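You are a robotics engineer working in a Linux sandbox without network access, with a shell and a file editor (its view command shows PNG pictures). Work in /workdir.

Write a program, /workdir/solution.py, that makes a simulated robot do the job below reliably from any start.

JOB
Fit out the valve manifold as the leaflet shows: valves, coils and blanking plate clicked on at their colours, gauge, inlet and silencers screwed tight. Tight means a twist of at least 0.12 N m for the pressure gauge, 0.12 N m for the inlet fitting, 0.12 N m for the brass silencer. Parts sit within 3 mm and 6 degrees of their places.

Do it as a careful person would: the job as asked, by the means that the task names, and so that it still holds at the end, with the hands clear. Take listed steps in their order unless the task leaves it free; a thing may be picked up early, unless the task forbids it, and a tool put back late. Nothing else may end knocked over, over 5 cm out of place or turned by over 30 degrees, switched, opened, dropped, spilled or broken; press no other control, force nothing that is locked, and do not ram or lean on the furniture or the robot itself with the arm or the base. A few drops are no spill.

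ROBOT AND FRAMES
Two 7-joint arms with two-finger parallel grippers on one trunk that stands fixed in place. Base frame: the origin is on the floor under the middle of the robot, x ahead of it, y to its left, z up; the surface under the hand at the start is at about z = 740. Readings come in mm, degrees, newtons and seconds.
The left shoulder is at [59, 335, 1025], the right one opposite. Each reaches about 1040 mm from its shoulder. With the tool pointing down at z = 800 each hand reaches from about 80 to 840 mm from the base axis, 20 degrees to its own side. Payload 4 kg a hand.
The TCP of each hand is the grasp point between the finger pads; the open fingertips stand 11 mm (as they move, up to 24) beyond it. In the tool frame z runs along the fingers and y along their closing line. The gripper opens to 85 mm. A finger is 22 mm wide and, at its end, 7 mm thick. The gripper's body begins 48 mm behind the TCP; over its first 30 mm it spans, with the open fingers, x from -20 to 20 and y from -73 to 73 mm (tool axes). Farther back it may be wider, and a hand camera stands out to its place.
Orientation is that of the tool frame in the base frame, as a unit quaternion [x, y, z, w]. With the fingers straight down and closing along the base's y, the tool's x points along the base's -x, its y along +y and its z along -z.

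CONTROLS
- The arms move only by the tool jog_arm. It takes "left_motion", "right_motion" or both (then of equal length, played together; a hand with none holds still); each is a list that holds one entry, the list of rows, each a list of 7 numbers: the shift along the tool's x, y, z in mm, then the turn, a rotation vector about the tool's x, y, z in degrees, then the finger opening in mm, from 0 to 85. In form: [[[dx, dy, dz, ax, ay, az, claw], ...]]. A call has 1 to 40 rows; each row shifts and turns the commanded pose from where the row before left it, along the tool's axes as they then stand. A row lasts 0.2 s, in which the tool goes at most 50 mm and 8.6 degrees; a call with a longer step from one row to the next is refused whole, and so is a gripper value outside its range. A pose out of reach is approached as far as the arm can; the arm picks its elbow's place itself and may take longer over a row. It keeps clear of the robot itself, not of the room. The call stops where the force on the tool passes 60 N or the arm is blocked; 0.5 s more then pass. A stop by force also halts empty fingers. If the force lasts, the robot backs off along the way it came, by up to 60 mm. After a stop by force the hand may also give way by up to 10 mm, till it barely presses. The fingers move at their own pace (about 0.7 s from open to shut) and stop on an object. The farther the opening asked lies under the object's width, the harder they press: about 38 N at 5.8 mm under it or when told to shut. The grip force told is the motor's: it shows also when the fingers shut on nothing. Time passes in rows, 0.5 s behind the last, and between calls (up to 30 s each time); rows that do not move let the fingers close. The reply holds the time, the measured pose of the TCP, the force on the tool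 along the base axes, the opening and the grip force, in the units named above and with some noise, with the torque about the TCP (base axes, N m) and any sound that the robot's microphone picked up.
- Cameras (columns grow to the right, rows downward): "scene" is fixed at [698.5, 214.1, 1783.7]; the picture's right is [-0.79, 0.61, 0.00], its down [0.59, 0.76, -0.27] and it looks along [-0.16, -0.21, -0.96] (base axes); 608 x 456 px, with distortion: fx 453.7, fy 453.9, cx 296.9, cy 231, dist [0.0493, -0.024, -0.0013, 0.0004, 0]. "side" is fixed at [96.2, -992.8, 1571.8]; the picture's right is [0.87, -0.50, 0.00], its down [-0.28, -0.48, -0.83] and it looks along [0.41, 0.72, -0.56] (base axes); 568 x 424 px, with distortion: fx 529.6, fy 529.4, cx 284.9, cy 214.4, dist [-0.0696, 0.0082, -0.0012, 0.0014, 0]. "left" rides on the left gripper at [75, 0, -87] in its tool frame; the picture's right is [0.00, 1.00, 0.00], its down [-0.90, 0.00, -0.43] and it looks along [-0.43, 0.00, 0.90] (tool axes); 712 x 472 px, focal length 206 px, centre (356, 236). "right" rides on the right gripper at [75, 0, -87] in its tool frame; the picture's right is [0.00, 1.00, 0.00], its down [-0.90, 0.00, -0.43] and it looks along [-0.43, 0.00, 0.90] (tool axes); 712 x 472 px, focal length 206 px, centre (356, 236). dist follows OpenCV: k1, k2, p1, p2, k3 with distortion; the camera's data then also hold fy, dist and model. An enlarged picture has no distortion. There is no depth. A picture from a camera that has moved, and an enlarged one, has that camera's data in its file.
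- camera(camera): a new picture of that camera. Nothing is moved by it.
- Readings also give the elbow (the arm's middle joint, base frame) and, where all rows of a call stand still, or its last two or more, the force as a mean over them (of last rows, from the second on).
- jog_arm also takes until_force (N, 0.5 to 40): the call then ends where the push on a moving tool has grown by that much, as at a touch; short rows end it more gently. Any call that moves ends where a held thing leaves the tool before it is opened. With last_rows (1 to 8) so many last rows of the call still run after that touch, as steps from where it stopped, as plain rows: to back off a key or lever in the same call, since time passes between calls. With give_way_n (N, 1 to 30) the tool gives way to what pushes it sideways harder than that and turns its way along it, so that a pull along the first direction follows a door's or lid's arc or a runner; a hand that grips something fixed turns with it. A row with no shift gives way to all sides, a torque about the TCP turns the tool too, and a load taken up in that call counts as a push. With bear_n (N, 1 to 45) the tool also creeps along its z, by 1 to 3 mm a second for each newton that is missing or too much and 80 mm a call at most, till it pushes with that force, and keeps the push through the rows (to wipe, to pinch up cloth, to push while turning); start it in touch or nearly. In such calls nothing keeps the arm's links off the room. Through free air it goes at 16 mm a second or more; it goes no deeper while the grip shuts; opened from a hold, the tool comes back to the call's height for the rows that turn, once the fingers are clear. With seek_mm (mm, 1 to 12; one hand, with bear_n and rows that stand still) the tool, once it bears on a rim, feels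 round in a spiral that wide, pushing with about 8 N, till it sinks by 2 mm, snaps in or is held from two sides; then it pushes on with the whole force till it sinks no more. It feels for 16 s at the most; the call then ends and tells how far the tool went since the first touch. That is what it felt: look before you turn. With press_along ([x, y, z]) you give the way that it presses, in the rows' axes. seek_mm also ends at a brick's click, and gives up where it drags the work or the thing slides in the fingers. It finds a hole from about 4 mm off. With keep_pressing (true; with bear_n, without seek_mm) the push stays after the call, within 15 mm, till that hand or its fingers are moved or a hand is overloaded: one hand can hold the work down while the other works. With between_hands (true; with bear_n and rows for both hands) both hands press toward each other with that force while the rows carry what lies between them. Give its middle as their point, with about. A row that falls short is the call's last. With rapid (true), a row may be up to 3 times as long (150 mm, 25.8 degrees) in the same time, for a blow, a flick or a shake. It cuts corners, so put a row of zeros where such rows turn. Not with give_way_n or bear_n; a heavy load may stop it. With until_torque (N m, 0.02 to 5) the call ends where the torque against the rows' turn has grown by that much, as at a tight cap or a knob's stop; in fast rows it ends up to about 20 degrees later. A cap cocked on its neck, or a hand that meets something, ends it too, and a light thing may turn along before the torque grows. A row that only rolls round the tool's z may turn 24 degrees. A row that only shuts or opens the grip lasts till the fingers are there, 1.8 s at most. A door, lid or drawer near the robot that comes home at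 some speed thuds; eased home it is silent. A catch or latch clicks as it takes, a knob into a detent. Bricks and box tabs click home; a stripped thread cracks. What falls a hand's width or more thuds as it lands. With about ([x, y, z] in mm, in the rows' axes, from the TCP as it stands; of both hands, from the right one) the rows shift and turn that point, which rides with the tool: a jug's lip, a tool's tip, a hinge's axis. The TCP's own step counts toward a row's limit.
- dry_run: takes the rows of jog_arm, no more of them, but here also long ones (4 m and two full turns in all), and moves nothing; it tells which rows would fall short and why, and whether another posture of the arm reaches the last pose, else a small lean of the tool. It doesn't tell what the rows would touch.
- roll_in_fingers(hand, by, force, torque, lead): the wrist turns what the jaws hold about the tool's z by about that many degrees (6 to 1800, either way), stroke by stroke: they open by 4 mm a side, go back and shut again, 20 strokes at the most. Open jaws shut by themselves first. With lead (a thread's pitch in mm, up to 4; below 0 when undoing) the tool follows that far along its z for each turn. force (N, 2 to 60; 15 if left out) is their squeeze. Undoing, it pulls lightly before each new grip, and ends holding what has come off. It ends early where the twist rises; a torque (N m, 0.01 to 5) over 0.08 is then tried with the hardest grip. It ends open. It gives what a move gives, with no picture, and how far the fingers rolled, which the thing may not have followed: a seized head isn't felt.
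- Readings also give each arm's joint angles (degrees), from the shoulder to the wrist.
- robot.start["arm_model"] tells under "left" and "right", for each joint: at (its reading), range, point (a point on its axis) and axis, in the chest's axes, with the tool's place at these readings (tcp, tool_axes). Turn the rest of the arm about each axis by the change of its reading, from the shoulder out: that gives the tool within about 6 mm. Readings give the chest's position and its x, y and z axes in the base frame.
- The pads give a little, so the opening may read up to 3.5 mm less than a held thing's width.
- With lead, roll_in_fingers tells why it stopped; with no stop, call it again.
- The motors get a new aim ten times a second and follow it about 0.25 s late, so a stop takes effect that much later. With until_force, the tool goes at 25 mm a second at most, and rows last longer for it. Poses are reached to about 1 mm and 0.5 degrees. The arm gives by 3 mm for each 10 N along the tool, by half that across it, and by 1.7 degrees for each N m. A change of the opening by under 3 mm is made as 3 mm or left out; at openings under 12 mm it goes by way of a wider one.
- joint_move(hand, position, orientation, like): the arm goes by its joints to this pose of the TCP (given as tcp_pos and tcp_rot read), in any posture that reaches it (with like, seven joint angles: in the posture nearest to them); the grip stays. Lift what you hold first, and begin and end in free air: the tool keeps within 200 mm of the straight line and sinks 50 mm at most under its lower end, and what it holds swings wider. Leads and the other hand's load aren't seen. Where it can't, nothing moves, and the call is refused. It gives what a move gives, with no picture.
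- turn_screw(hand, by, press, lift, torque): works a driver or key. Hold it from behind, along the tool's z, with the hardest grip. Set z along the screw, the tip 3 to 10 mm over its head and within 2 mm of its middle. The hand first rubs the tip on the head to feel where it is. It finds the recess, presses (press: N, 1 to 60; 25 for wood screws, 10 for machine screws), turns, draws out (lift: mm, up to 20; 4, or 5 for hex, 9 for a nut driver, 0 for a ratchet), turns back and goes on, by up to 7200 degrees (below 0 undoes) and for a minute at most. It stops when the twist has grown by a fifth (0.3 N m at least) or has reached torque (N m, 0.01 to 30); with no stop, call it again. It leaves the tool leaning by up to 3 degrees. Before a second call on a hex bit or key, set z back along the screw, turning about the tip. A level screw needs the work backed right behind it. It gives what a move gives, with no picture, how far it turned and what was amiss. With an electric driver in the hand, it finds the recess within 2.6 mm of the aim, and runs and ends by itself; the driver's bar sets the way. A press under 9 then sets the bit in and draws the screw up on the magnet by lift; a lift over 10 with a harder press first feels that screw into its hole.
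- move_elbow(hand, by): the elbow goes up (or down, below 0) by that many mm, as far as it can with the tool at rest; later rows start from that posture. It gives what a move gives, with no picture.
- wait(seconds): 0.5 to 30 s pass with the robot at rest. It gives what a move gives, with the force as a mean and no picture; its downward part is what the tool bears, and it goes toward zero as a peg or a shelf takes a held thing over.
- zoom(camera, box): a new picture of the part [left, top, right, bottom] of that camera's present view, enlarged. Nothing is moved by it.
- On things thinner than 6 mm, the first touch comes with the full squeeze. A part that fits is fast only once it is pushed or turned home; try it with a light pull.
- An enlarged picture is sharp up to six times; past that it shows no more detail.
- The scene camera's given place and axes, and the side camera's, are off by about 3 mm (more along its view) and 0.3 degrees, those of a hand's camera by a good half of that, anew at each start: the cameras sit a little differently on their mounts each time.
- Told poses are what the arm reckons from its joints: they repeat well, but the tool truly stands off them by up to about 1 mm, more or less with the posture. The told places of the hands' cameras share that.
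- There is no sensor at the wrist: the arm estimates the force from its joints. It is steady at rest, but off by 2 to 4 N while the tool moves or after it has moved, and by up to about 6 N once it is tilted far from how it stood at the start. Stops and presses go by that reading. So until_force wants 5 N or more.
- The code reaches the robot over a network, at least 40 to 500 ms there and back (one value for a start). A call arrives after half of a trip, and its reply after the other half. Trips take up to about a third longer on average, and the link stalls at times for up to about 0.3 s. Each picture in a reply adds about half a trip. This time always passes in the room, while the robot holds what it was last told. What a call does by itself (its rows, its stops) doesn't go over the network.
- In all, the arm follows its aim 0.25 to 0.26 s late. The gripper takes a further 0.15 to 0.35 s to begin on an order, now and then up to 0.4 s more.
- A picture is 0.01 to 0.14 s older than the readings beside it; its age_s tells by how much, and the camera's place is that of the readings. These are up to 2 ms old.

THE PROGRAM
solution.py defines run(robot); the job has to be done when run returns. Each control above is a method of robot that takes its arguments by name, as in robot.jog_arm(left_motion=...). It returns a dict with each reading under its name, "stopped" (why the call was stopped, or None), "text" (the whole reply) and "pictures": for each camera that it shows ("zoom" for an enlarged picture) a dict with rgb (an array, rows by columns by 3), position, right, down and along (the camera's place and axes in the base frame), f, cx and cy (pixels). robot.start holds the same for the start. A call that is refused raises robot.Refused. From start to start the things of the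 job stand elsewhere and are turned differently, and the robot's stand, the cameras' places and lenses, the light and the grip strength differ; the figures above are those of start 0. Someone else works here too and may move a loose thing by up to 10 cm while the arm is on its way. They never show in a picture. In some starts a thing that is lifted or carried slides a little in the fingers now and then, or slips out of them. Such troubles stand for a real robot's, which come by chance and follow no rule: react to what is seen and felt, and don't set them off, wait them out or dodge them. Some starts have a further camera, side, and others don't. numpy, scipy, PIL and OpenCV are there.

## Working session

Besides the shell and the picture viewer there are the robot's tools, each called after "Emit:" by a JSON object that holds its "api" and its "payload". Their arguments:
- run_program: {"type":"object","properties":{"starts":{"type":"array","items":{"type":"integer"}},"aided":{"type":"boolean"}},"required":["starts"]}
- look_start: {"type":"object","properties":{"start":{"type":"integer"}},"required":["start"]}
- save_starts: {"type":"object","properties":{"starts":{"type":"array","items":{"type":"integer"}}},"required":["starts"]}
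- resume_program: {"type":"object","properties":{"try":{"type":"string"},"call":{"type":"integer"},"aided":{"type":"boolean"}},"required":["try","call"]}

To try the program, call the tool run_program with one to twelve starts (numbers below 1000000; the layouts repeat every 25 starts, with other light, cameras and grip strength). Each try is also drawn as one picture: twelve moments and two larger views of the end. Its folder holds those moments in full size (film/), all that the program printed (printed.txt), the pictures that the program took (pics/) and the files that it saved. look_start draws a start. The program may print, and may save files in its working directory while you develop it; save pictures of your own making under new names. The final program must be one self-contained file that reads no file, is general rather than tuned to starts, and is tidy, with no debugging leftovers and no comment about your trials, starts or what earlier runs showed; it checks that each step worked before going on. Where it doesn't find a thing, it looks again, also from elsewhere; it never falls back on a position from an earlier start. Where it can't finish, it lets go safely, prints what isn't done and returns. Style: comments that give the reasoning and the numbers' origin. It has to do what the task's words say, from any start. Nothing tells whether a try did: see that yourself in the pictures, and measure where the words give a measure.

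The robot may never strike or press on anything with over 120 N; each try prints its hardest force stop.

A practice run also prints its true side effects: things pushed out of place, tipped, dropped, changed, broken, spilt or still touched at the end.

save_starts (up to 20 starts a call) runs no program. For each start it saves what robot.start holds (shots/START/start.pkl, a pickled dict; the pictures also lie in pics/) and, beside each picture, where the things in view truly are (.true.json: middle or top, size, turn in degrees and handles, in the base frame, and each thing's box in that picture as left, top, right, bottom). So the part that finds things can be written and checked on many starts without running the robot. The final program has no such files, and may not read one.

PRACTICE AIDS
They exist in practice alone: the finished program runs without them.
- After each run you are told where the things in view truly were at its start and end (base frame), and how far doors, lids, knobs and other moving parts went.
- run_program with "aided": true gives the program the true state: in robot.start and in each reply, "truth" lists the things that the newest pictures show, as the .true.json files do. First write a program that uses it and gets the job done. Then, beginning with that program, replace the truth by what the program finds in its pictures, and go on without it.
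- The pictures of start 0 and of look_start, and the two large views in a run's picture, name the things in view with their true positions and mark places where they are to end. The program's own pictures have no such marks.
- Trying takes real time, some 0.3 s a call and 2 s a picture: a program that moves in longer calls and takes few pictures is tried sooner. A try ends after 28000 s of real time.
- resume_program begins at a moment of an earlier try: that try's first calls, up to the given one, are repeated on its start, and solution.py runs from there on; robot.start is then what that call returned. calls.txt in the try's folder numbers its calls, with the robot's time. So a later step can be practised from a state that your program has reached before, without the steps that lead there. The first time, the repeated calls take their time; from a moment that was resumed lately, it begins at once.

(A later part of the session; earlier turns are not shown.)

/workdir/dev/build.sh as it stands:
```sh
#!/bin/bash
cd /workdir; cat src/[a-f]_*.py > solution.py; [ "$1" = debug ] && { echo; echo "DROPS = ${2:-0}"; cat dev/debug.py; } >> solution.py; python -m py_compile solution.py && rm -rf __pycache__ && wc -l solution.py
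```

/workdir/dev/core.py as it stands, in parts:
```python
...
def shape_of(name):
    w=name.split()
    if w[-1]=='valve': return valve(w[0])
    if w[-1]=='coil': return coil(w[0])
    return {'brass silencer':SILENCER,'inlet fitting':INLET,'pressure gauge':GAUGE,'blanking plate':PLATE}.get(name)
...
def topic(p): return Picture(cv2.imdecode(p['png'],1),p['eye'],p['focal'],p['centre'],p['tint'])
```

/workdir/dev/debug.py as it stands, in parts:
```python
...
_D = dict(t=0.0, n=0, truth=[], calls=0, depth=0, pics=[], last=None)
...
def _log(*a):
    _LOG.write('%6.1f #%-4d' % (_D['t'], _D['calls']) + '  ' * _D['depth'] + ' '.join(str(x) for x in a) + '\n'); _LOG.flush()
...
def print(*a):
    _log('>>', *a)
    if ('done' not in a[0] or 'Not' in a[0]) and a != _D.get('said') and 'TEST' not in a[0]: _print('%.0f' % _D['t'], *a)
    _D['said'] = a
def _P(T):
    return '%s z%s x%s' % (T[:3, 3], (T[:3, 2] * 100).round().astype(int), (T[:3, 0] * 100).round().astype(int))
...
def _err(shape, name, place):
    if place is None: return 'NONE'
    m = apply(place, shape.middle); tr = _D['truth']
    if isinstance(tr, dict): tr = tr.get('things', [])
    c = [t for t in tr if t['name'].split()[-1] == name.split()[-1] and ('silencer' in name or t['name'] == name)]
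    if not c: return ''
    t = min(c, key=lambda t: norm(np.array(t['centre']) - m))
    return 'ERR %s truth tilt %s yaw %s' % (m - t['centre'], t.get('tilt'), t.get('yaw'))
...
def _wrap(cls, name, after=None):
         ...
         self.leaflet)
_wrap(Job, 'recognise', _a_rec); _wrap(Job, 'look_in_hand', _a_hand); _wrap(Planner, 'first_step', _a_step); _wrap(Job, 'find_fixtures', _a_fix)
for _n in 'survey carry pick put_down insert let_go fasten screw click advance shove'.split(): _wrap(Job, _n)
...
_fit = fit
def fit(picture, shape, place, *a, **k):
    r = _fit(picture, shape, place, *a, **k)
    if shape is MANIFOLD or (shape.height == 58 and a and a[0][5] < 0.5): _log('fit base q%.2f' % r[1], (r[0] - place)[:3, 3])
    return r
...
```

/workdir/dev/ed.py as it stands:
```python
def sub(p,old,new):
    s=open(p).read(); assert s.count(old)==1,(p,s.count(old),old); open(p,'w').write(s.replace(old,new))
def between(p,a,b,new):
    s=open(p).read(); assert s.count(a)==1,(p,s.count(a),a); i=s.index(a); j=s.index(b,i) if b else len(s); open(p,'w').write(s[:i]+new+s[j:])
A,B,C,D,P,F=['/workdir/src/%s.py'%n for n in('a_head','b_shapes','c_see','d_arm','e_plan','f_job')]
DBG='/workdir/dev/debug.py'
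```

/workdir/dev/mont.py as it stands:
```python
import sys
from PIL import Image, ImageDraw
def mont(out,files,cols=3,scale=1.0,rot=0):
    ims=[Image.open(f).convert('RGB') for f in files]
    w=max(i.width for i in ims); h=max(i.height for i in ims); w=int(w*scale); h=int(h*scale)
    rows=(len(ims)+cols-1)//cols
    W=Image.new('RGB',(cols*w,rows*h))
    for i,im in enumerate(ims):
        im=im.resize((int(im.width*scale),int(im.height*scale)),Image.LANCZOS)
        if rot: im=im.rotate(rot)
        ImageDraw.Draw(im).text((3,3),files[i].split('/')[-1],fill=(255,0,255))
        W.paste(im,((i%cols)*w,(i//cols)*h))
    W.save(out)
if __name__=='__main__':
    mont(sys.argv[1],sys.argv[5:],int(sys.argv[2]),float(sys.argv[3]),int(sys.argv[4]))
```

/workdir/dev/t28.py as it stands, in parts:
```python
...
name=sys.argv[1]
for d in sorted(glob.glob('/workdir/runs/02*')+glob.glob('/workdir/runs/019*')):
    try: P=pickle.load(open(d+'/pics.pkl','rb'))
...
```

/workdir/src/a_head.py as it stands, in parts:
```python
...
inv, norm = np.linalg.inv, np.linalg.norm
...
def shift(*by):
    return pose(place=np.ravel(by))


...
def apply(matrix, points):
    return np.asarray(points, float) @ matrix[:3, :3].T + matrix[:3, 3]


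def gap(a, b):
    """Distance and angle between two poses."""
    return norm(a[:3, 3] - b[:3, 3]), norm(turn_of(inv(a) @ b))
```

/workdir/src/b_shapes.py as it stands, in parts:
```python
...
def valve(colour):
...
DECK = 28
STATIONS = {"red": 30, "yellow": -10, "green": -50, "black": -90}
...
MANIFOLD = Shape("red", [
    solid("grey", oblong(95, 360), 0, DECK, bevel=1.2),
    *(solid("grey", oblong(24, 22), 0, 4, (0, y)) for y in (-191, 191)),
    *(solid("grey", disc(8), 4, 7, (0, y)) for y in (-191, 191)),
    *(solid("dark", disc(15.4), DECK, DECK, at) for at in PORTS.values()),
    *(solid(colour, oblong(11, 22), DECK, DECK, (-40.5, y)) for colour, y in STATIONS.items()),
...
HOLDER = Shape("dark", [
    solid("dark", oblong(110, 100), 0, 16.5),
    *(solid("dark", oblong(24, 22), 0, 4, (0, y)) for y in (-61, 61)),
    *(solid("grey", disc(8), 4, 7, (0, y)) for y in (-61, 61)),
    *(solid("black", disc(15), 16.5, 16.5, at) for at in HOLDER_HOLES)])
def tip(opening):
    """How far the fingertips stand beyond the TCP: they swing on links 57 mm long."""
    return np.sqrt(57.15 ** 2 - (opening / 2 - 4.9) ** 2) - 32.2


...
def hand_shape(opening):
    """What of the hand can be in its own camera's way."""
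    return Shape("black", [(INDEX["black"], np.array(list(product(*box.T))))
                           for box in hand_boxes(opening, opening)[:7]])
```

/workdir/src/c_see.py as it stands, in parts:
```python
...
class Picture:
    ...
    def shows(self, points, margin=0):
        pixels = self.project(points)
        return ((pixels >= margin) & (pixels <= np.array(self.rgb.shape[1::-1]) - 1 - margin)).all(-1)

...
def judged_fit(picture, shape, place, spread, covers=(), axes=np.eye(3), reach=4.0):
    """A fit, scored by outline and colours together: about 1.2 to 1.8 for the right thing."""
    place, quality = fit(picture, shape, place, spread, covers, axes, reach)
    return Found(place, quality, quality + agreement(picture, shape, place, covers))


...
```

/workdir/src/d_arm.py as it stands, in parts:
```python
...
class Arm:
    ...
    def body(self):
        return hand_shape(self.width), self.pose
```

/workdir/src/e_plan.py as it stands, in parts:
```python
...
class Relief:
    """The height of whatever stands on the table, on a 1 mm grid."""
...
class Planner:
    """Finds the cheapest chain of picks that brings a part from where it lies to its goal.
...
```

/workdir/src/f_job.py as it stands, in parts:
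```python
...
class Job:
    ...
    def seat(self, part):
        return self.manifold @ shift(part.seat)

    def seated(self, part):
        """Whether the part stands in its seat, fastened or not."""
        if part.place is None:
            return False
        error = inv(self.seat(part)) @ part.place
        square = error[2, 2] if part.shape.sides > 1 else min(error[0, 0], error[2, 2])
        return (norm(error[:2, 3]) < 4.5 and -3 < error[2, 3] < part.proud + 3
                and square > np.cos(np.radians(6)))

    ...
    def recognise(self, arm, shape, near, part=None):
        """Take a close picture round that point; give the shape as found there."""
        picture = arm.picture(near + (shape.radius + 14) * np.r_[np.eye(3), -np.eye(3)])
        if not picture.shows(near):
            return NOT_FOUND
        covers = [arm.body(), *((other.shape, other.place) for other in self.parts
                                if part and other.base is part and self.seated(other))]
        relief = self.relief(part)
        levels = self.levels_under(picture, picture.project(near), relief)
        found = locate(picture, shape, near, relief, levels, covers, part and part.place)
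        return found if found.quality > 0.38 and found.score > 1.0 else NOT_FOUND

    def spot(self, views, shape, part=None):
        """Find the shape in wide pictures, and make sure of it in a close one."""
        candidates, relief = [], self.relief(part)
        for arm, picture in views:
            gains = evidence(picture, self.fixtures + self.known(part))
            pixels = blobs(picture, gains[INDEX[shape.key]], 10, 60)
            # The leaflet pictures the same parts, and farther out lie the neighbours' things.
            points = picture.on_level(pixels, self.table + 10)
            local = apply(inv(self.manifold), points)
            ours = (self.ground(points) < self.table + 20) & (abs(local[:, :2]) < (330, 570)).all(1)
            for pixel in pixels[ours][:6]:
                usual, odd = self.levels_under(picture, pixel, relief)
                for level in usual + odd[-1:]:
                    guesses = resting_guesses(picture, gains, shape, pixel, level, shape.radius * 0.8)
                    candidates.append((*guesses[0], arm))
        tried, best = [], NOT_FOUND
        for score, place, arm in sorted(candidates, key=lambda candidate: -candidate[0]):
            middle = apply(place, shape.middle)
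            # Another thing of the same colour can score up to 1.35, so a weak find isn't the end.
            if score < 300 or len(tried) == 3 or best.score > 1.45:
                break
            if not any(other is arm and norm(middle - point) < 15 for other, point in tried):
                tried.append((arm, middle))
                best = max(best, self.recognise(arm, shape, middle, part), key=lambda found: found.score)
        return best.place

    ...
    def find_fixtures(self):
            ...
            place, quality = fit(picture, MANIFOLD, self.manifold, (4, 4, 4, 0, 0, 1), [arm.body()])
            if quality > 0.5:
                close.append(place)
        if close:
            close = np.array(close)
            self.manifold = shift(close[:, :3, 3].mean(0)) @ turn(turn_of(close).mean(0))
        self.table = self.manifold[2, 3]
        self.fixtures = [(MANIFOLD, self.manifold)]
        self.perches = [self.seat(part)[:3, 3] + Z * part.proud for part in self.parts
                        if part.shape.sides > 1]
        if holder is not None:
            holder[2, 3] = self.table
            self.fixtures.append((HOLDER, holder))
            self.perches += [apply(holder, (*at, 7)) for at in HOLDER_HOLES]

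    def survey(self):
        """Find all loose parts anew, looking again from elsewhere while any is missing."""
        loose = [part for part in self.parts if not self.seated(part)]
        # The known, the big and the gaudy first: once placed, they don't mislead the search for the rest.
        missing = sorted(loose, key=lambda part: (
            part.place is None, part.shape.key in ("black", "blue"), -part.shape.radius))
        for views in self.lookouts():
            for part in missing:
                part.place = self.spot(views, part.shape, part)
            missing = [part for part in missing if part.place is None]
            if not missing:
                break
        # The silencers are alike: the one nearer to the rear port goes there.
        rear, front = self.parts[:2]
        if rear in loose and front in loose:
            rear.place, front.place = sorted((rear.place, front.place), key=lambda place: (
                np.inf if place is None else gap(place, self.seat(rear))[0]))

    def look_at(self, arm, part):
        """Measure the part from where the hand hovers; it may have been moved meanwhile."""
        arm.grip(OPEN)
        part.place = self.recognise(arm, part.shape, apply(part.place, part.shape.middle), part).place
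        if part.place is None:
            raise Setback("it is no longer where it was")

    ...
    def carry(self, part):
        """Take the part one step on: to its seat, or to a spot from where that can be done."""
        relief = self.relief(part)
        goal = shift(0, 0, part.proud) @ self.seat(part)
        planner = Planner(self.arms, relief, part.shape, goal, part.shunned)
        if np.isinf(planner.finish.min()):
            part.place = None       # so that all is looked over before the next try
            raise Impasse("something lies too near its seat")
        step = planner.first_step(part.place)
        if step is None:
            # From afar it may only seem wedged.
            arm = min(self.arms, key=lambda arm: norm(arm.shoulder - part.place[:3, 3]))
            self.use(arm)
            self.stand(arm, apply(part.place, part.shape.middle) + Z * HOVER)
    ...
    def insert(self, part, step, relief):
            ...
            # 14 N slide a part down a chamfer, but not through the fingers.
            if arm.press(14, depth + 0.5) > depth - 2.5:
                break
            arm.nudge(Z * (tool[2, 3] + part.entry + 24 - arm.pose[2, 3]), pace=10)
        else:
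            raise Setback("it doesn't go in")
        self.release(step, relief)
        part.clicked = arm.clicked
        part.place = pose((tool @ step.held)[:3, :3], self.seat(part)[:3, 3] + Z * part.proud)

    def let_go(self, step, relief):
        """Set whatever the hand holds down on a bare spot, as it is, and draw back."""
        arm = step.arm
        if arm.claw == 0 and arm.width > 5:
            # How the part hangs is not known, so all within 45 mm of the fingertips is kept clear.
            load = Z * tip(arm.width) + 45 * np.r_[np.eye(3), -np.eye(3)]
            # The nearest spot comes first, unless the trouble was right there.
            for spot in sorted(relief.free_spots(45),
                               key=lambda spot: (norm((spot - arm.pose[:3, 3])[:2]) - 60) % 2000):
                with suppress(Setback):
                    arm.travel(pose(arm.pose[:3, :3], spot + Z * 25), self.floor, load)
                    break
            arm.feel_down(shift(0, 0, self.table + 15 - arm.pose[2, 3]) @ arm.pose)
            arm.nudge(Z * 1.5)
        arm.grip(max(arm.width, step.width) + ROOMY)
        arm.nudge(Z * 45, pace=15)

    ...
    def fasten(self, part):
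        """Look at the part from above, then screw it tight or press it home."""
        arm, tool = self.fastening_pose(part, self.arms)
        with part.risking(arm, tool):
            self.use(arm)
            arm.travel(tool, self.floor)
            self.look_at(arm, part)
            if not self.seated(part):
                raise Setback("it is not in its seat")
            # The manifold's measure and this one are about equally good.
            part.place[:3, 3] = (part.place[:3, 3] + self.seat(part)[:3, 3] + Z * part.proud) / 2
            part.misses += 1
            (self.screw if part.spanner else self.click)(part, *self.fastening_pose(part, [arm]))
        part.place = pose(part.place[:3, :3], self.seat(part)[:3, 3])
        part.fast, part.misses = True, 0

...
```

```bash
cd /workdir; cat > dev/t31.py <<'E'
"""coil on its stem: positives and negatives, with last=seat and neighbour covers"""
import sys,pickle; sys.path.insert(0,'/workdir/dev')
from core import *
from multiprocessing import Pool
SH={}
def sh_(n):
    if n not in SH: SH[n]={'manifold':MANIFOLD,'holder':HOLDER}.get(n) or shape_of(n)
    return SH[n]
S=[]
for d in sorted(glob.glob('/workdir/runs/02[3-9]*')):
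    try: P=pickle.load(open(d+'/pics.pkl','rb'))
    except Exception: continue
    n=0
    for p in P:
        L=p.get('locate')
        if not L or not p['truth'] or L['name'].split()[-1] not in('coil','valve'): continue
        col=L['name'].split()[0]; M=L['known'][0][1]; seat=M@shift(17,STATIONS[col],DECK+31); mid=apply(seat,Z*13)
        tv=[t for t in p['truth'] if t['name']==col+' valve']; tc=[t for t in p['truth'] if t['name']==col+' coil']
        if not tv or norm(apply(seat,(-17,0,-1))-tv[0]['centre'])>4: continue
        pic=topic(p)
        if not pic.shows(mid,100): continue
        on=bool(tc) and norm(mid-tc[0]['centre'])<4
        if not on and tc and norm(mid-tc[0]['centre'])<40: continue
        far=norm(pic.eye[:3,3]-mid)>300
        if far and on:
            n+=1
            if n%4!=1: continue
        p.pop('truth'); S.append(dict(p,run=d.split('/')[-1],col=col,seat=seat,on=on,far=far))
def one(i):
    cv2.setNumThreads(1); p=S[i]; L=p['locate']; pic=topic(p); sh=sh_(p['col']+' coil'); mid=apply(p['seat'],sh.middle); eye=pic.eye[:3,3]
    known=[(sh_(n),pl) for n,pl in L['known'] if n!=p['col']+' coil']
    if 'valve' in L['name']: known.append((sh_(L['name']),p['seat']@shift(-17,0,-31)))
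    tab=known[0][1][2,3]; rel=Relief(tab,lambda q:np.full(q.shape[:-1],tab),known); out=[]
    for usecov in (0,1):
        cov=[(hand_shape(p['width']),p['tool'])]+[(s,pl) for s,pl in known if usecov and s.height==26 and pl[2,3]>tab+50 and norm(apply(pl,s.middle)-eye)<norm(mid-eye)+10]
        f=judged_fit(pic,sh,p['seat'],(5,5,0.5,0,0,15),cov); out+=[f.quality,f.score,norm(apply(f.place,sh.middle)-mid)]
    return out
with Pool(2) as pool: R=np.array(pool.map(one,range(len(S)),chunksize=4))
for on in (True,False):
  for far in (False,True):
    I=[i for i,p in enumerate(S) if p['on']==on and p['far']==far]
    if not I: continue
    print('on',on,'far',far,len(I),R[I].mean(0))
    for i in sorted(I,key=lambda i:R[i,4]*(1 if on else -1))[:7]: print('   ',S[i]['run'],S[i]['call'],S[i]['col'],S[i]['side'],R[i])
E
time python dev/t31.py
```

```text
on True far False 113 [0.57 1.23 1.06 0.57 1.23 1.06]
    024_start100 2039 yellow right [0.41 0.89 0.52 0.41 0.89 0.52]
    024_start9 1299 yellow right [0.49 0.93 0.61 0.49 0.93 0.61]
    024_start9 1253 red right [0.5  0.99 0.52 0.5  0.99 0.52]
    024_start9 1206 yellow right [0.48 1.02 0.15 0.48 1.02 0.15]
    024_start9 1188 red right [0.48 1.04 0.39 0.48 1.04 0.39]
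    024_start100 1987 yellow right [0.46 1.04 0.58 0.46 1.04 0.58]
    024_start10 990 red right [0.47 1.05 0.95 0.47 1.05 0.95]
on True far True 26 [0.45 0.94 1.92 0.47 0.97 1.92]
    024_start100 2339 yellow left [0.4  0.76 2.06 0.44 0.81 2.06]
    024_start100 2155 yellow left [0.4  0.76 1.97 0.44 0.81 1.97]
    024_start100 2118 yellow left [0.41 0.76 1.8  0.45 0.81 1.8 ]
    024_start100 2380 yellow left [0.35 0.81 2.22 0.35 0.81 2.22]
    024_start100 2267 yellow left [0.4  0.76 2.24 0.44 0.81 2.23]
    024_start100 2046 yellow left [0.4  0.76 2.18 0.45 0.81 2.18]
    024_start100 2192 yellow left [0.4  0.76 2.06 0.45 0.82 2.06]
on False far False 81 [0.14 0.58 2.14 0.14 0.58 2.15]
    024_start100 1194 yellow right [0.18 0.79 7.74 0.14 0.76 7.83]
    025_start35 320 green right [0.18 0.67 1.65 0.18 0.67 1.65]
    023_start183 352 green right [0.16 0.66 1.11 0.16 0.66 1.11]
    023_start183 315 yellow right [0.16 0.65 0.84 0.16 0.65 0.84]
    025_start2 534 green right [0.15 0.65 1.97 0.15 0.65 1.97]
    025_start0 409 green right [0.17 0.65 1.84 0.17 0.65 1.84]
    023_start183 273 red right [0.16 0.65 0.72 0.16 0.65 0.72]
on False far True 50 [0.06 0.3  2.98 0.06 0.3  2.98]
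    024_start9 944 green right [0.16 0.75 7.04 0.16 0.75 7.04]
    024_start9 1023 green right [0.16 0.74 6.63 0.16 0.74 6.63]
    024_start9 1070 green right [0.16 0.74 7.08 0.16 0.74 7.08]
    024_start9 1160 green right [0.15 0.71 6.36 0.15 0.71 6.36]
    024_start9 994 green right [0.14 0.71 6.42 0.14 0.71 6.42]
    024_start9 943 green right [0.14 0.71 6.1  0.14 0.71 6.1 ]
    024_start9 1108 green right [0.14 0.71 6.66 0.14 0.71 6.66]
real	2m36.117s
user	3m11.539s
sys	0m5.:00s
```

```bash
cd /workdir; python - <<'E'
import sys; sys.path.insert(0,'dev')
from ed import *
sub(A,'''def gap(a, b):''','''def ball(centre, radius):
    """Six points that span a ball."""
    return centre + radius * np.r_[np.eye(3), -np.eye(3)]


def gap(a, b):''')
sub(F,"arm.picture(near + (shape.radius + 14) * np.r_[np.eye(3), -np.eye(3)])","arm.picture(ball(near, shape.radius + 14))")
sub(F,"load = Z * tip(arm.width) + 45 * np.r_[np.eye(3), -np.eye(3)]","load = ball(Z * tip(arm.width), 45)")
sub(F,'''    def seated(self, part):''','''    def goal(self, part):
        """Where the part stands in its seat before it is fastened."""
        return shift(0, 0, part.proud) @ self.seat(part)

    def seated(self, part):''')
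sub(F,'''        self.perches = [self.seat(part)[:3, 3] + Z * part.proud for part in self.parts
                        if part.shape.sides > 1]
''','''        self.perches = [self.goal(part)[:3, 3] for part in self.parts if part.shape.sides > 1]
''')
sub(F,'''        goal = shift(0, 0, part.proud) @ self.seat(part)
        planner = Planner(self.arms, relief, part.shape, goal, part.shunned)
''','''        planner = Planner(self.arms, relief, part.shape, self.goal(part), part.shunned)
''')
sub(F,"self.seat(part)[:3, 3] + Z * part.proud)\n\n    def let_go","self.goal(part)[:3, 3])\n\n    def let_go")
sub(F,"(part.place[:3, 3] + self.seat(part)[:3, 3] + Z * part.proud) / 2","(part.place[:3, 3] + self.goal(part)[:3, 3]) / 2")
sub(F,'''    def spot(self, views, shape, part=None):''','''    def on_stem(self, arms, part):
        """A coil's pose if it is on its stem, where only its outline sets it off from the valve."""
        if part.base and self.seated(part.base):
            middle = apply(self.goal(part), part.shape.middle)
            for arm in arms:
                picture = arm.picture(ball(middle, 32))
                place, quality = fit(picture, part.shape, self.goal(part), (5, 5, 0.5, 0, 0, 0), [arm.body()])
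                # The coil shows over a third of the outline, the bare valve under a fifth.
                if quality > 0.28 and picture.shows(ball(middle, 13)).all():
                    return place
        return None

    def spot(self, views, shape, part=None):''')
sub(F,'''                part.place = self.spot(views, part.shape, part)
''','''                place = self.on_stem(self.arms, part) if part.place is None else None
                part.place = self.spot(views, part.shape, part) if place is None else place
''')
sub(F,'''        part.place = self.recognise(arm, part.shape, apply(part.place, part.shape.middle), part).place
        if part.place is None:
''','''        place = self.on_stem([arm], part) if self.seated(part) else None
        if place is None:
            place = self.recognise(arm, part.shape, apply(part.place, part.shape.middle), part).place
        part.place = place
        if place is None:
''')
sub(DBG,"_wrap(Job, 'recognise', _a_rec);","_wrap(Job, 'on_stem', lambda self, r, arms, part: part.base and _log('->', r is not None and _P(r), _err(part.shape, part.name, r), _D.get('fq'))); _wrap(Job, 'recognise', _a_rec);")
sub(DBG,"    r = _fit(picture, shape, place, *a, **k)\n","    r = _fit(picture, shape, place, *a, **k); _D['fq'] = 'q%.2f' % r[1]\n")
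E
cat > /tmp/t.py <<'E'
import sys,pickle; sys.path.insert(0,'/workdir/dev')
from core import *
from collections import defaultdict
T=defaultdict(list)
for d in sorted(glob.glob('/workdir/runs/02[3-9]*')+glob.glob('/workdir/runs/019*')):
    try: P=pickle.load(open(d+'/pics.pkl','rb'))
    except Exception: continue
    for p in P:
        L=p.get('locate')
        if not L or L['name']=='holder' or not p['truth']: continue
        c=[t for t in p['truth'] if t['name']==L['name']]
        sh=shape_of(L['name']); m=apply(L['found'][0],sh.middle); M=L['known'][0][1]
        if not c: continue
        t=min(c,key=lambda t:norm(m-t['centre'])); loc=apply(inv(M),t['centre'])
        if abs(loc[0])<30 and abs(loc[1])<160 and loc[2]>30 and not t.get('tilt') and norm(pic_:=L['near']-t['centre'])<8:
            T[L['name'].split()[-1]].append((round(float(L['found'][2]),2),round(float(L['found'][1]),2),round(float(norm(m-t['centre'])),1),d.split('/')[-1][1:].replace('_start','_'),p['call']))
for k in T: print(k,len(T[k]),np.mean([t[:3] for t in T[k]],0),sorted(T[k])[:4],'max err',max(t[2] for t in T[k]))
E
python /tmp/t.py; awk 'length>110{print FILENAME": "FNR": "length}' src/*.py
```

```text
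silencer 61 [1.48 0.66 0.88] [(1.28, 0.6, 0.8, '24_9', 129), (1.3, 0.59, 1.2, '24_9', 175), (1.32, 0.57, 0.9, '24_9', 170), (1.37, 0.66, 0.5, '23_125', 155)] max err 1.7
fitting 32 [1.61 0.67 0.99] [(1.45, 0.54, 1.2, '19_28', 254), (1.49, 0.56, 0.8, '19_11', 172), (1.56, 0.64, 0.8, '24_100', 200), (1.56, 0.65, 0.6, '25_2', 204)] max err 1.7
gauge 33 [1.68 0.8  1.01] [(1.3, 0.65, 0.8, '24_9', 350), (1.48, 0.72, 0.6, '19_12', 274), (1.56, 0.76, 1.2, '19_11', 202), (1.58, 0.73, 1.2, '25_6', 212)] max err 1.6
valve 127 [1.52 0.74 0.81] [(1.24, 0.53, 1.0, '24_10', 581), (1.28, 0.63, 0.6, '24_9', 1206), (1.33, 0.66, 0.8, '24_9', 1188), (1.36, 0.63, 1.1, '24_100', 1194)] max err 1.6
plate 43 [1.64 0.77 0.93] [(1.19, 0.67, 1.3, '24_100', 604), (1.26, 0.6, 1.0, '24_100', 587), (1.37, 0.64, 1.1, '23_109', 413), (1.39, 0.62, 1.4, '19_9', 357)] max err 1.6
coil 114 [1.26 0.59 1.14] [(0.91, 0.42, 1.3, '24_100', 2039), (0.93, 0.49, 1.2, '24_9', 1299), (0.98, 0.5, 1.0, '24_9', 1253), (1.07, 0.47, 1.3, '24_100', 2428)] max err 1.8
```

```bash
cd /workdir; dev/build.sh debug 2
```

```text
1771 solution.py
```

Emit:
{"api": "run_program", "payload": {"starts": [100,7,10,3,6,11], "aided": true}}

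```text
start 100: the program ran to its end; ended at 2491 s after 1413 calls; force stops 0; side effects: none; picture: runs/026_start100/film.png
truly, at the start (base frame, mm): inlet fitting middle [432.0, -21.0, 751.0], turned -83.0 degrees; pressure gauge middle [676.0, 354.0, 759.0], turned -153.0 degrees; brass silencer middle [564.0, 297.0, 750.0], turned -23.0 degrees; brass silencer middle [605.0, 150.0, 750.0], turned -73.0 degrees; red valve middle [723.0, -58.0, 751.0], turned 90.0 degrees; yellow valve middle [750.0, -290.0, 751.0], turned -101.0 degrees; green valve middle [773.0, 123.0, 751.0], turned 113.0 degrees; blanking plate middle [773.0, -187.0, 748.0], turned 133.0 degrees; red coil middle [652.0, -306.0, 753.0], turned 173.0 degrees; yellow coil middle [519.0, -240.0, 753.0], turned 19.0 degrees; green coil middle [625.0, -366.0, 753.0], turned -122.0 degrees; rod end middle [547.0, 515.0, 748.0], turned -90.0 degrees; rod end middle [617.0, 515.0, 748.0], turned -90.0 degrees; rod end middle [687.0, 515.0, 748.0], turned -90.0 degrees
truly, at the end (base frame, mm): inlet fitting middle [617.0, 85.0, 776.0], turned -90.0 degrees; pressure gauge middle [617.0, 25.0, 779.0], turned 12.0 degrees; brass silencer middle [591.0, -218.0, 781.0], turned 91.0 degrees; brass silencer middle [643.0, -218.0, 781.0], turned 30.0 degrees; red valve middle [617.0, -40.0, 797.0], turned -90.0 degrees; yellow valve middle [617.0, -80.0, 797.0], turned -90.0 degrees; green valve middle [617.0, -120.0, 797.0], turned -90.0 degrees; blanking plate middle [617.0, -160.0, 776.0], turned -90.0 degrees; red coil middle [634.0, -40.0, 811.0], turned -90.0 degrees; yellow coil middle [634.0, -80.0, 811.0], turned 21.0 degrees; green coil middle [634.0, -120.0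, 811.0], turned -140.0 degrees; rod end middle [547.0, 515.0, 748.0], turned -90.0 degrees; blue cap middle [547.0, 590.0, 745.0], turned -90.0 degrees; rod end middle [617.0, 515.0, 748.0], turned -90.0 degrees; blue cap middle [627.0, 590.0, 745.0], turned -90.0 degrees; rod end middle [687.0, 515.0, 748.0], turned -90.0 degrees
111 rear silencer: it slipped out of the fingers
237 rear silencer: held like this it can't be put in
581 front silencer: FAKE not tight
759 inlet fitting: FAKE not tight
927 pressure gauge: FAKE not tight
1228 yellow valve: FAKE no click
1253 yellow valve: it did not click
1288 Something popped loose.
1498 blanking plate: FAKE no click
1522 blanking plate: it did not click
1551 Something popped loose.
1704 red coil: FAKE no click
1730 red coil: it did not click
2137 red coil: it did not click
2491 Not done: red coil
t 2491 calls 1413 pics 156 cpu 277

start 7: the program ran to its end; ended at 2757 s after 1317 calls; force stops 0; side effects: none; picture: runs/026_start7/film.png
truly, at the start (base frame, mm): inlet fitting middle [526.0, -165.0, 751.0], turned -7.0 degrees; pressure gauge middle [618.0, 243.0, 759.0], turned -146.0 degrees; brass silencer middle [465.0, 137.0, 750.0], turned -27.0 degrees; brass silencer middle [578.0, 89.0, 750.0], turned -115.0 degrees; red valve middle [700.0, -50.0, 751.0], turned 142.0 degrees; yellow valve middle [778.0, -230.0, 751.0], turned 9.0 degrees; green valve middle [709.0, 111.0, 751.0], turned 120.0 degrees; blanking plate middle [757.0, -135.0, 748.0], turned 74.0 degrees; red coil middle [685.0, -352.0, 753.0], turned 77.0 degrees; yellow coil middle [512.0, -253.0, 753.0], turned -77.0 degrees; green coil middle [681.0, -401.0, 753.0], turned 17.0 degrees
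truly, at the end (base frame, mm): inlet fitting middle [617.0, 35.0, 776.0], turned 89.0 degrees; pressure gauge middle [617.0, -25.0, 779.0], turned -138.0 degrees; brass silencer middle [591.0, -268.0, 781.0], turned 45.0 degrees; brass silencer middle [643.0, -268.0, 781.0], turned -90.0 degrees; red valve middle [617.0, -90.0, 797.0], turned -90.0 degrees; yellow valve middle [617.0, -130.0, 797.0], turned -90.0 degrees; green valve middle [617.0, -170.0, 797.0], turned -90.0 degrees; blanking plate middle [617.0, -210.0, 776.0], turned -90.0 degrees; red coil middle [634.0, -90.0, 811.0], turned 165.0 degrees; yellow coil middle [285.0, 213.0, 752.0], turned 113.0 degrees; green coil middle [634.0, -170.0, 811.0], turned 106.0 degrees; rod end middle [547.0, 465.0, 748.0], turned -90.0 degrees; blue cap middle [547.0, 540.0, 745.0], turned -90.0 degrees; rod end middle [617.0, 465.0, 748.0], turned -90.0 degrees; blue cap middle [627.0, 540.0, 745.0], turned -90.0 degrees; rod end middle [687.0, 465.0, 748.0], turned -90.0 degrees
119 rear silencer: the fingers did not close on it
2318 yellow coil: it is nowhere in sight
2626 yellow coil: it is nowhere in sight
2757 Not done: yellow coil
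t 2757 calls 1317 pics 404 cpu 848

start 10: the program ran to its end; ended at 2886 s after 1207 calls; force stops 0; side effects: none; picture: runs/026_start10/film.png
truly, at the start (base frame, mm): inlet fitting middle [436.0, 334.0, 751.0], turned 38.0 degrees; pressure gauge middle [709.0, 276.0, 759.0], turned -69.0 degrees; brass silencer middle [638.0, 360.0, 750.0], turned 117.0 degrees; brass silencer middle [392.0, 149.0, 750.0], turned 64.0 degrees; red valve middle [745.0, 23.0, 769.0], turned -102.0 degrees; yellow valve middle [757.0, -205.0, 751.0], turned -2.0 degrees; green valve middle [723.0, 193.0, 751.0], turned 10.0 degrees; blanking plate middle [759.0, -85.0, 748.0], turned 30.0 degrees; red coil middle [677.0, -251.0, 753.0], turned -109.0 degrees; yellow coil middle [601.0, -266.0, 753.0], turned 74.0 degrees; green coil middle [682.0, -400.0, 753.0], turned 0.0 degrees
truly, at the end (base frame, mm): inlet fitting middle [617.0, 135.0, 776.0], turned -121.0 degrees; pressure gauge middle [617.0, 75.0, 779.0], turned 11.0 degrees; brass silencer middle [591.0, -168.0, 781.0], turned 105.0 degrees; brass silencer middle [643.0, -168.0, 781.0], turned 105.0 degrees; red valve middle [617.0, 10.0, 797.0], turned -90.0 degrees; yellow valve middle [617.0, -30.0, 797.0], turned -90.0 degrees; green valve middle [617.0, -70.0, 797.0], turned -90.0 degrees; blanking plate middle [617.0, -110.0, 776.0], turned -90.0 degrees; red coil middle [634.0, 10.0, 811.0], turned -150.0 degrees; yellow coil middle [634.0, -30.0, 811.0], turned -105.0 degrees; green coil middle [634.0, -70.0, 811.0], turned -55.0 degrees; rod end middle [547.0, 565.0, 748.0], turned -90.0 degrees; blue cap middle [547.0, 640.0, 745.0], turned -90.0 degrees; rod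 end middle [617.0, 565.0, 748.0], turned -90.0 degrees; blue cap middle [627.0, 640.0, 745.0], turned -90.0 degrees; rod end middle [687.0, 565.0, 748.0], turned -90.0 degrees
194 rear silencer: it slipped out of the fingers
265 rear silencer: it is no longer where it was
500 front silencer: it slipped out of the fingers
1069 pressure gauge: it slipped out of the fingers
1396 red valve: it slipped out of the fingers
1877 green valve: it is no longer where it was
2227 blanking plate: it slipped out of the fingers
2886 The manifold is fitted out.
t 2886 calls 1207 pics 300 cpu 912

start 3: the program ran to its end; ended at 2771 s after 1250 calls; force stops 0; side effects: none; picture: runs/026_start3/film.png
truly, at the start (base frame, mm): inlet fitting middle [491.0, 39.0, 751.0], turned -90.0 degrees; pressure gauge middle [700.0, 316.0, 759.0], turned 137.0 degrees; brass silencer middle [416.0, 231.0, 750.0], turned 1.0 degrees; brass silencer middle [564.0, 212.0, 750.0], turned -27.0 degrees; red valve middle [716.0, 35.0, 751.0], turned -19.0 degrees; yellow valve middle [765.0, -145.0, 751.0], turned 97.0 degrees; green valve middle [757.0, 197.0, 751.0], turned -52.0 degrees; blanking plate middle [760.0, -56.0, 748.0], turned -66.0 degrees; red coil middle [526.0, -114.0, 753.0], turned -135.0 degrees; yellow coil middle [434.0, -207.0, 753.0], turned -135.0 degrees; green coil middle [680.0, -341.0, 753.0], turned -32.0 degrees
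truly, at the end (base frame, mm): inlet fitting middle [617.0, 135.0, 776.0], turned 120.0 degrees; pressure gauge middle [617.0, 75.0, 779.0], turned -64.0 degrees; brass silencer middle [591.0, -168.0, 781.0], turned -58.0 degrees; brass silencer middle [643.0, -168.0, 781.0], turned -52.0 degrees; red valve middle [617.0, 10.0, 797.0], turned -90.0 degrees; yellow valve middle [617.0, -30.0, 797.0], turned -90.0 degrees; green valve middle [617.0, -70.0, 797.0], turned -90.0 degrees; blanking plate middle [617.0, -110.0, 776.0], turned -90.0 degrees; red coil middle [634.0, 10.0, 811.0], turned -56.0 degrees; yellow coil middle [634.0, -30.0, 811.0], turned 26.0 degrees; green coil middle [634.0, -70.0, 811.0], turned -83.0 degrees; rod end middle [547.0, 565.0, 748.0], turned -90.0 degrees; blue cap middle [547.0, 640.0, 745.0], turned -90.0 degrees; rod end middle [617.0, 565.0, 748.0], turned -90.0 degrees; blue cap middle [627.0, 640.0, 745.0], turned -90.0 degrees; rod end middle [687.0, 565.0, 748.0], turned -90.0 degrees
766 inlet fitting: the fingers did not close on it
1742 yellow valve: it slipped out of the fingers
1892 green valve: it slipped out of the fingers
2657 green coil: it slipped out of the fingers
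2771 The manifold is fitted out.
t 2771 calls 1250 pics 255 cpu 697

start 6: the program ran to its end; ended at 4882 s after 2329 calls; force stops 0; side effects: vt yellow coil is still touched; picture: runs/026_start6/film.png
truly, at the start (base frame, mm): inlet fitting middle [469.0, 151.0, 751.0], turned -55.0 degrees; pressure gauge middle [611.0, 367.0, 759.0], turned 122.0 degrees; brass silencer middle [530.0, 410.0, 750.0], turned -114.0 degrees; brass silencer middle [472.0, 324.0, 750.0], turned -125.0 degrees; red valve middle [716.0, 142.0, 751.0], turned -12.0 degrees; yellow valve middle [707.0, -117.0, 751.0], turned -16.0 degrees; green valve middle [668.0, 249.0, 769.0], turned 56.0 degrees; blanking plate middle [656.0, 14.0, 748.0], turned 173.0 degrees; red coil middle [466.0, -154.0, 753.0], turned 46.0 degrees; yellow coil middle [424.0, -259.0, 753.0], turned 70.0 degrees; green coil middle [637.0, -200.0, 753.0], turned -17.0 degrees; leaflet middle [886.0, 30.0, 873.0], turned -90.0 degrees; rod end middle [497.0, 615.0, 748.0], turned -90.0 degrees
truly, at the end (base frame, mm): inlet fitting middle [567.0, 185.0, 776.0], turned -15.0 degrees; pressure gauge middle [567.0, 125.0, 779.0], turned -108.0 degrees; brass silencer middle [541.0, -118.0, 781.0], turned -61.0 degrees; brass silencer middle [593.0, -118.0, 781.0], turned 45.0 degrees; red valve middle [567.0, 60.0, 797.0], turned -90.0 degrees; yellow valve middle [567.0, 20.0, 797.0], turned -90.0 degrees; green valve middle [567.0, -20.0, 797.0], turned -90.0 degrees; blanking plate middle [567.0, -60.0, 776.0], turned -90.0 degrees; red coil middle [584.0, 60.0, 811.0], turned -64.0 degrees; yellow coil middle [168.0, 158.0, 748.0], turned -180.0 degrees; green coil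 middle [584.0, -20.0, 811.0], turned 105.0 degrees; rod end middle [497.0, 615.0, 748.0], turned -90.0 degrees; rod end middle [567.0, 615.0, 748.0], turned -90.0 degrees; blue cap middle [497.0, 690.0, 745.0], turned -90.0 degrees; green gear shaft middle [547.0, -717.0, 788.0], turned -90.0 degrees; rod end middle [637.0, 615.0, 748.0], turned -90.0 degrees
202 rear silencer: the fingers did not close on it
289 rear silencer: it slipped out of the fingers
1154 pressure gauge: it is no longer where it was
2043 red valve: it slipped out of the fingers
3215 blanking plate: it doesn't go in
3215 Something popped loose.
3351 blanking plate: it slipped out of the fingers
3647 blanking plate: it is no longer where it was
3765 blanking plate: it slipped out of the fingers
3848 red coil: there is no room to take it
3962 yellow coil: it is nowhere in sight
4309 pressure gauge: it is no longer where it was
4763 yellow coil: it is nowhere in sight
4882 Not done: yellow coil
t 4882 calls 2329 pics 794 cpu 1638

start 11: the program ran to its end; ended at 2800 s after 1308 calls; force stops 0; side effects: none; picture: runs/026_start11/film.png
truly, at the start (base frame, mm): inlet fitting middle [734.0, 274.0, 751.0], turned 55.0 degrees; pressure gauge middle [582.0, 360.0, 766.0], turned -90.0 degrees; brass silencer middle [540.0, 252.0, 752.0], turned -91.0 degrees; brass silencer middle [485.0, 230.0, 750.0], turned 78.0 degrees; red valve middle [737.0, 18.0, 751.0], turned -24.0 degrees; yellow valve middle [724.0, -168.0, 751.0], turned -135.0 degrees; green valve middle [705.0, 163.0, 751.0], turned -165.0 degrees; blanking plate middle [663.0, -69.0, 748.0], turned -17.0 degrees; red coil middle [592.0, -254.0, 753.0], turned 155.0 degrees; yellow coil middle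 [355.0, -159.0, 753.0], turned 176.0 degrees; green coil middle [542.0, -279.0, 753.0], turned -5.0 degrees
truly, at the end (base frame, mm): inlet fitting middle [567.0, 185.0, 776.0], turned -155.0 degrees; pressure gauge middle [567.0, 125.0, 779.0], turned -53.0 degrees; brass silencer middle [541.0, -118.0, 781.0], turned -75.0 degrees; brass silencer middle [593.0, -118.0, 781.0], turned -15.0 degrees; red valve middle [567.0, 60.0, 797.0], turned -90.0 degrees; yellow valve middle [567.0, 20.0, 797.0], turned -90.0 degrees; green valve middle [567.0, -20.0, 797.0], turned -90.0 degrees; blanking plate middle [567.0, -60.0, 776.0], turned -90.0 degrees; red coil middle [584.0, 60.0, 811.0], turned 101.0 degrees; yellow coil middle [584.0, 20.0, 811.0], turned 107.0 degrees; green coil middle [584.0, -20.0, 811.0], turned -4.0 degrees; rod end middle [497.0, 615.0, 748.0], turned -90.0 degrees; rod end middle [567.0, 615.0, 748.0], turned -90.0 degrees; blue cap middle [497.0, 690.0, 745.0], turned -90.0 degrees; green gear shaft middle [547.0, -717.0, 788.0], turned -90.0 degrees; rod end middle [637.0, 615.0, 748.0], turned -90.0 degrees
250 rear silencer: it is not in its seat
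756 inlet fitting: it is no longer where it was
2800 The manifold is fitted out.
t 2800 calls 1308 pics 265 cpu 617
```

```bash
cd /workdir; python dev/lg.py 026_start6 1000 4900 0 | cut -c1-110 | awk '{k=$0; sub(/^[0-9]+ #[0-9]+ /,"",k); if(k==p){n++} else {if(n) print "   x" n; n=0; print}; p=k}' | head -50; grep -c shove runs/026_start*/log.txt; python dev/lg.py 026_start6 1090 1260 1 | grep -v -E "valve|coil" | grep -v -E "near \[(716|707|668|656|46[56]|42[34]|63[67])" | cut -c1-170 | head -24
```

```text
== 026_start6
1071 #367 . roll l 0  [566.7 184.5 801.9] F [0.6 0.2 1. ] w 32.3 STOP the twist at the wrist rose to the torqu
1073 #368 >> inlet fitting: done
1100 #383 >> pressure gauge: TEST DROP at [521.9 148.6 816.8]
1154 #413 >> pressure gauge: it is no longer where it was
   x12
2027 #772 . jog_ l 21 [669.7 125. 841.7] F [0.8 -0.6 1.7] w 22.4 STOP stopped in row 6 (left hand): the held t
2043 #779 >> red valve: it slipped out of the fingers
2176 #844 >> red valve: TEST DROP at [528.8 26.6 822.5]
2340 #918 . jog_ r 2 [556.9 60.1 822.4] F [-0.6 -1.2 23.6] w 12.8 HEARD snap
2343 #920 >> red valve: done
2408 #952 >> yellow valve: TEST DROP at [559.2 24.8 840.7]
2584 #1021 . jog_ r 2 [567. 19.6 797.5] F [0.8 -0.7 4.1] w 64.0 HEARD snap
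2611 #1040 . jog_ r 5 [557.8 19.4 845.4] F [-1.1 0.3 -0.7] w 13.6 STOP stopped in row 3 (right hand): the held
2611 #1040 >> yellow valve: done
2646 #1056 >> green valve: TEST DROP at [585.6 8.1 840.8]
2985 #1228 . jog_ r 2 [556.8 -19.2 822.3] F [-1. -1.5 25.1] w 12.8 HEARD snap
2988 #1230 >> green valve: done
3015 #1246 >> blanking plate: TEST DROP at [549.4 -95.6 845.5]
3174 #1327 . jog_ r 2 [567.1 -58.7 792.9] F [2.5 -8. 8.9] w 64.0 HEARD snap
3177 #1329 . jog_ r 4 [564.8 -54.9 816.2] F [1.1 -0.2 0. ] w 64.0 HEARD pop
3195 #1345 . jog_ r 2 [567. -59.2 792.3] F [2. -6.9 6.8] w 64.0 HEARD snap
3198 #1347 . jog_ r 4 [565.4 -55.1 819.5] F [0.4 -0.4 -1.1] w 64.0 HEARD pop
3215 #1356 >> blanking plate: it doesn't go in
3215 #1356 >> Something popped loose.
3240 #1373 . jog_ r 2 [556.7 59.9 822.6] F [2. 1.6 -0.2] w 10.4 STOP stopped in row 2 (right hand): the held t
3242 #1374 >> red valve: done
3262 #1390 >> yellow valve: done
3285 #1407 >> green valve: done
3348 #1441 . jog_ l 14 [446.6 -6.3 865.9] F [0.5 -0.5 1.2] w 0.0 STOP stopped in row 7 (left hand): the held t
3351 #1443 >> blanking plate: it slipped out of the fingers
3647 #1593 >> blanking plate: it is no longer where it was
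3748 #1645 . jog_ l 27 [430.8 207. 848.8] F [1.7 0.6 -0.5] w 43.2 STOP stopped in row 5 (left hand): the held 
3765 #1652 >> blanking plate: it slipped out of the fingers
3797 #1670 >> red coil: TEST DROP at [593.2 83.1 841.7]
3848 #1701 >> red coil: there is no room to take it
   x2
3889 #1725 >> yellow coil: TEST DROP at [544.5 59.8 841.5]
3962 #1778 >> yellow coil: it is nowhere in sight
   x2
4114 #1888 . jog_ r 1 [621.8 -31.8 876. ] F [0.5 -1.1 -1.3] w 44.5 HEARD thud
4116 #1890 >> green coil: TEST DROP at [621.6 -31.9 842.5]
4291 #1997 . jog_ r 2 [584.1 -20.1 848.6] F [-1. -0.7 20.4] w 14.7 HEARD snap
4294 #1999 >> green coil: done
4309 #2009 >> pressure gauge: it is no longer where it was
4537 #2093 . roll l 0  [566.2 124.5 810.5] F [1. -0.9 1.1] w 58.4 STOP the twist at the wrist rose to the torq
4539 #2094 >> pressure gauge: done
4652 #2156 . jog_ l 2 [561.9 -61.4 807.6] F [-2.4 0.9 18.7] w 12.8 HEARD snap
4655 #2158 >> blanking plate: done
4698 #2189 . jog_ l 2 [583.7 59.4 847.9] F [-2. 2.2 22.2] w 15.2 HEARD snap
runs/026_start10/log.txt:5
runs/026_start100/log.txt:1
runs/026_start11/log.txt:0
runs/026_start3/log.txt:2
runs/026_start6/log.txt:5
runs/026_start7/log.txt:4
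== 026_start6
1097 #381 let_go
1100 #383 >> pressure gauge: TEST DROP at [521.9 148.6 816.8]
1100 #383 survey
1110 #391 -> near [715.5 140.9 751.2] [687. 140.8 750.8] z[100 2 0] x[2 -100 0] ERR [0. -0.7 -0.2] truth tilt 90 yaw -12.0 q0.80/1.68 o090
1110 #398 -> near [797. -511.5 760.2] None NONE q0.00/0.00 o097
1110 #399 -> near [805.9 516.4 760.2] None NONE q0.00/0.00 o098
1139 #406 -> near [747.2 -332.5 760.2] None NONE q0.00/0.00 o099
1139 #407 -> near [697. 89.5 760.2] [697.7 94.1 760.2] z[99 12 0] x[-12 99 0] ERR [194. -52.6 -26.8] truth tilt 0 yaw 12.0 q0.65/1.61 o100
1139 #407 -> left w 39 16 stage tool [717. 96.4 778.7] z[4 -38 -92] x[11 -92 38] to [439.2 200. 776.2] z[-13 0 -99] x[99 0 -13]
1154 #413 -> near [717. 96.4 760.2] None NONE q0.20/0.77 o101
1154 #413 >> pressure gauge: it is no longer where it was
1154 #413 survey
1166 #420 -> near [714.7 141.2 751.2] [686.8 140.7 750.6] z[100 2 0] x[2 -100 0] ERR [-0.2 -0.9 -0.4] truth tilt 90 yaw -12.0 q0.80/1.68 o102
1166 #422 -> near [667.6 247.8 769.2] [668.6 247.9 738.2] z[0 0 100] x[-83 56 0] ERR [0.6 -1.1 -1.8] truth tilt 0 yaw 56.0 q0.80/1.60 o104
1166 #426 -> near [655.8 14.2 748.2] [657.1 12.8 739. ] z[0 0 100] x[-12 -99 0] ERR [1.1 -1.2 -1. ] truth tilt 0 yaw 173.0 q0.92/1.88 o108
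1166 #427 -> near [799.2 -508.7 760.2] None NONE q0.00/0.00 o109
1166 #428 -> near [805.3 515.7 760.2] None NONE q0.00/0.97 o110
1202 #435 -> near [738.9 -334.9 756.2] None NONE q0.00/0.00 o111
1202 #436 -> near [698.1 89.6 760.2] [711.8 110.3 773.8] z[10 -91 -40] x[-99 -10 -1] ERR [190.7 -56.4 -21.1] truth tilt 0 yaw 12.0 q0.91/1.82 o112
1202 #436 -> left w 40 16 stage tool [714. 87.9 778.5] z[4 -23 -97] x[-10 97 -24] to [430. 199.2 773.7] z[0 61 -79] x[0 -79 -61]
1222 #441 -> near [713.7 92.6 765.9] None NONE q0.05/0.48 o113
1222 #441 >> pressure gauge: it is no longer where it was
1222 #441 survey
```

```bash
cd /workdir; python dev/mont.py v/a.png 3 0.55 0 runs/026_start6/o100* runs/026_start6/o101* runs/026_start6/o112* runs/026_start6/o113* runs/026_start6/o110* runs/026_start6/o099*; python dev/lg.py 026_start6 3160 3200 3 | cut -c1-190 | head -32
```

```text
== 026_start6
3165 #1320 . jog_ r 33 [566.3 -60.6 866.1] F [-0.2 -0.9 -2.2] w 64.0
3165 #1320 posture r elbow off 164 dy -147 roll err -35 [48 48 39 75 -30 67 -97]
3165 #1320 feel_down
3167 #1321 . jog_ r 10 uf [567. -61.1 821.1] F [1.7 -0.7 -0.8] w 64.0
3167 #1321 look_in_hand blanking plate
3167 #1322 -> [569.3 -64.4 802.5] z[0 -3 100] x[100 0 0] held [3.1 -2.3 18.6] z[4 0 -100] x[0 -100 0] ERR [2.4 -2.6 6.5] truth tilt 0 yaw -90.0 q0.73/1.58 o362
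3167 #1322 fit base q0.76 [0.8 0.6 1. ]
3170 #1323 . jog_ r 4 [566.8 -57.8 799.5] F [1.5 -3. 2.7] w 64.0
3171 #1324 . jog_ r 3 [566.7 -57.6 799.5] F [1.6 -5.7 4.6] w 64.0
3172 #1325 . jog_ r 3 [566.6 -57.7 799.5] F [1.6 -6.6 6.5] w 64.0
3172 #1325 press
3173 #1326 . jog_ r 2 [566.6 -57.7 799.5] F [-1. -7.8 14.8] w 64.0
3174 #1327 . jog_ r 2 [567.1 -58.7 792.9] F [2.5 -8. 8.9] w 64.0 HEARD snap
3175 #1328 . jog_ r 2 [567.1 -58.8 792.9] F [0.8 -7.3 5.7] w 64.0
3177 #1329 . jog_ r 4 [564.8 -54.9 816.2] F [1.1 -0.2 0. ] w 64.0 HEARD pop
3177 #1329 feel_down
3178 #1330 . jog_ r 2 uf [566.2 -56.3 818.4] F [0.9 0.1 -0.5] w 64.0
3178 #1330 look_in_hand blanking plate
3178 #1331 -> [568.6 -60.2 799.9] z[0 0 100] x[100 0 0] held [3.2 -2.3 18.6] z[4 0 -100] x[0 -100 0] ERR [2.6 -2.3 5.9] truth tilt 1 yaw -90.0 q0.75/1.59 o363
3178 #1331 fit base q0.79 [0.7 0.7 0.9]
3180 #1332 . jog_ r 4 [565.6 -56.4 800.6] F [-0.8 -0.4 4.9] w 64.0
3181 #1333 . jog_ r 3 [565.7 -56.2 800.6] F [-1.7 -1.8 8.6] w 64.0
3182 #1334 . jog_ r 3 [565.9 -56.1 800.6] F [-3.1 -1.5 11.7] w 64.0
3182 #1334 press
3184 #1335 . jog_ r 2 [565.9 -56. 800.5] F [-6.1 -2.9 20.2] w 64.0
3185 #1336 . jog_ r 2 [566.1 -55.7 800.1] F [-5.7 -3.3 25.7] w 64.0
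3186 #1337 . jog_ r 2 [566.2 -55.6 800. ] F [-4.3 -1.9 13.6] w 64.0
3187 #1338 . jog_ r 3 [566. -55.2 811.7] F [0.2 0. -0.7] w 64.0
3187 #1338 feel_down
3188 #1339 . jog_ r 3 uf [565.7 -56.2 818.7] F [0.4 -0.4 -1. ] w 64.0
3188 #1339 look_in_hand blanking plate
```

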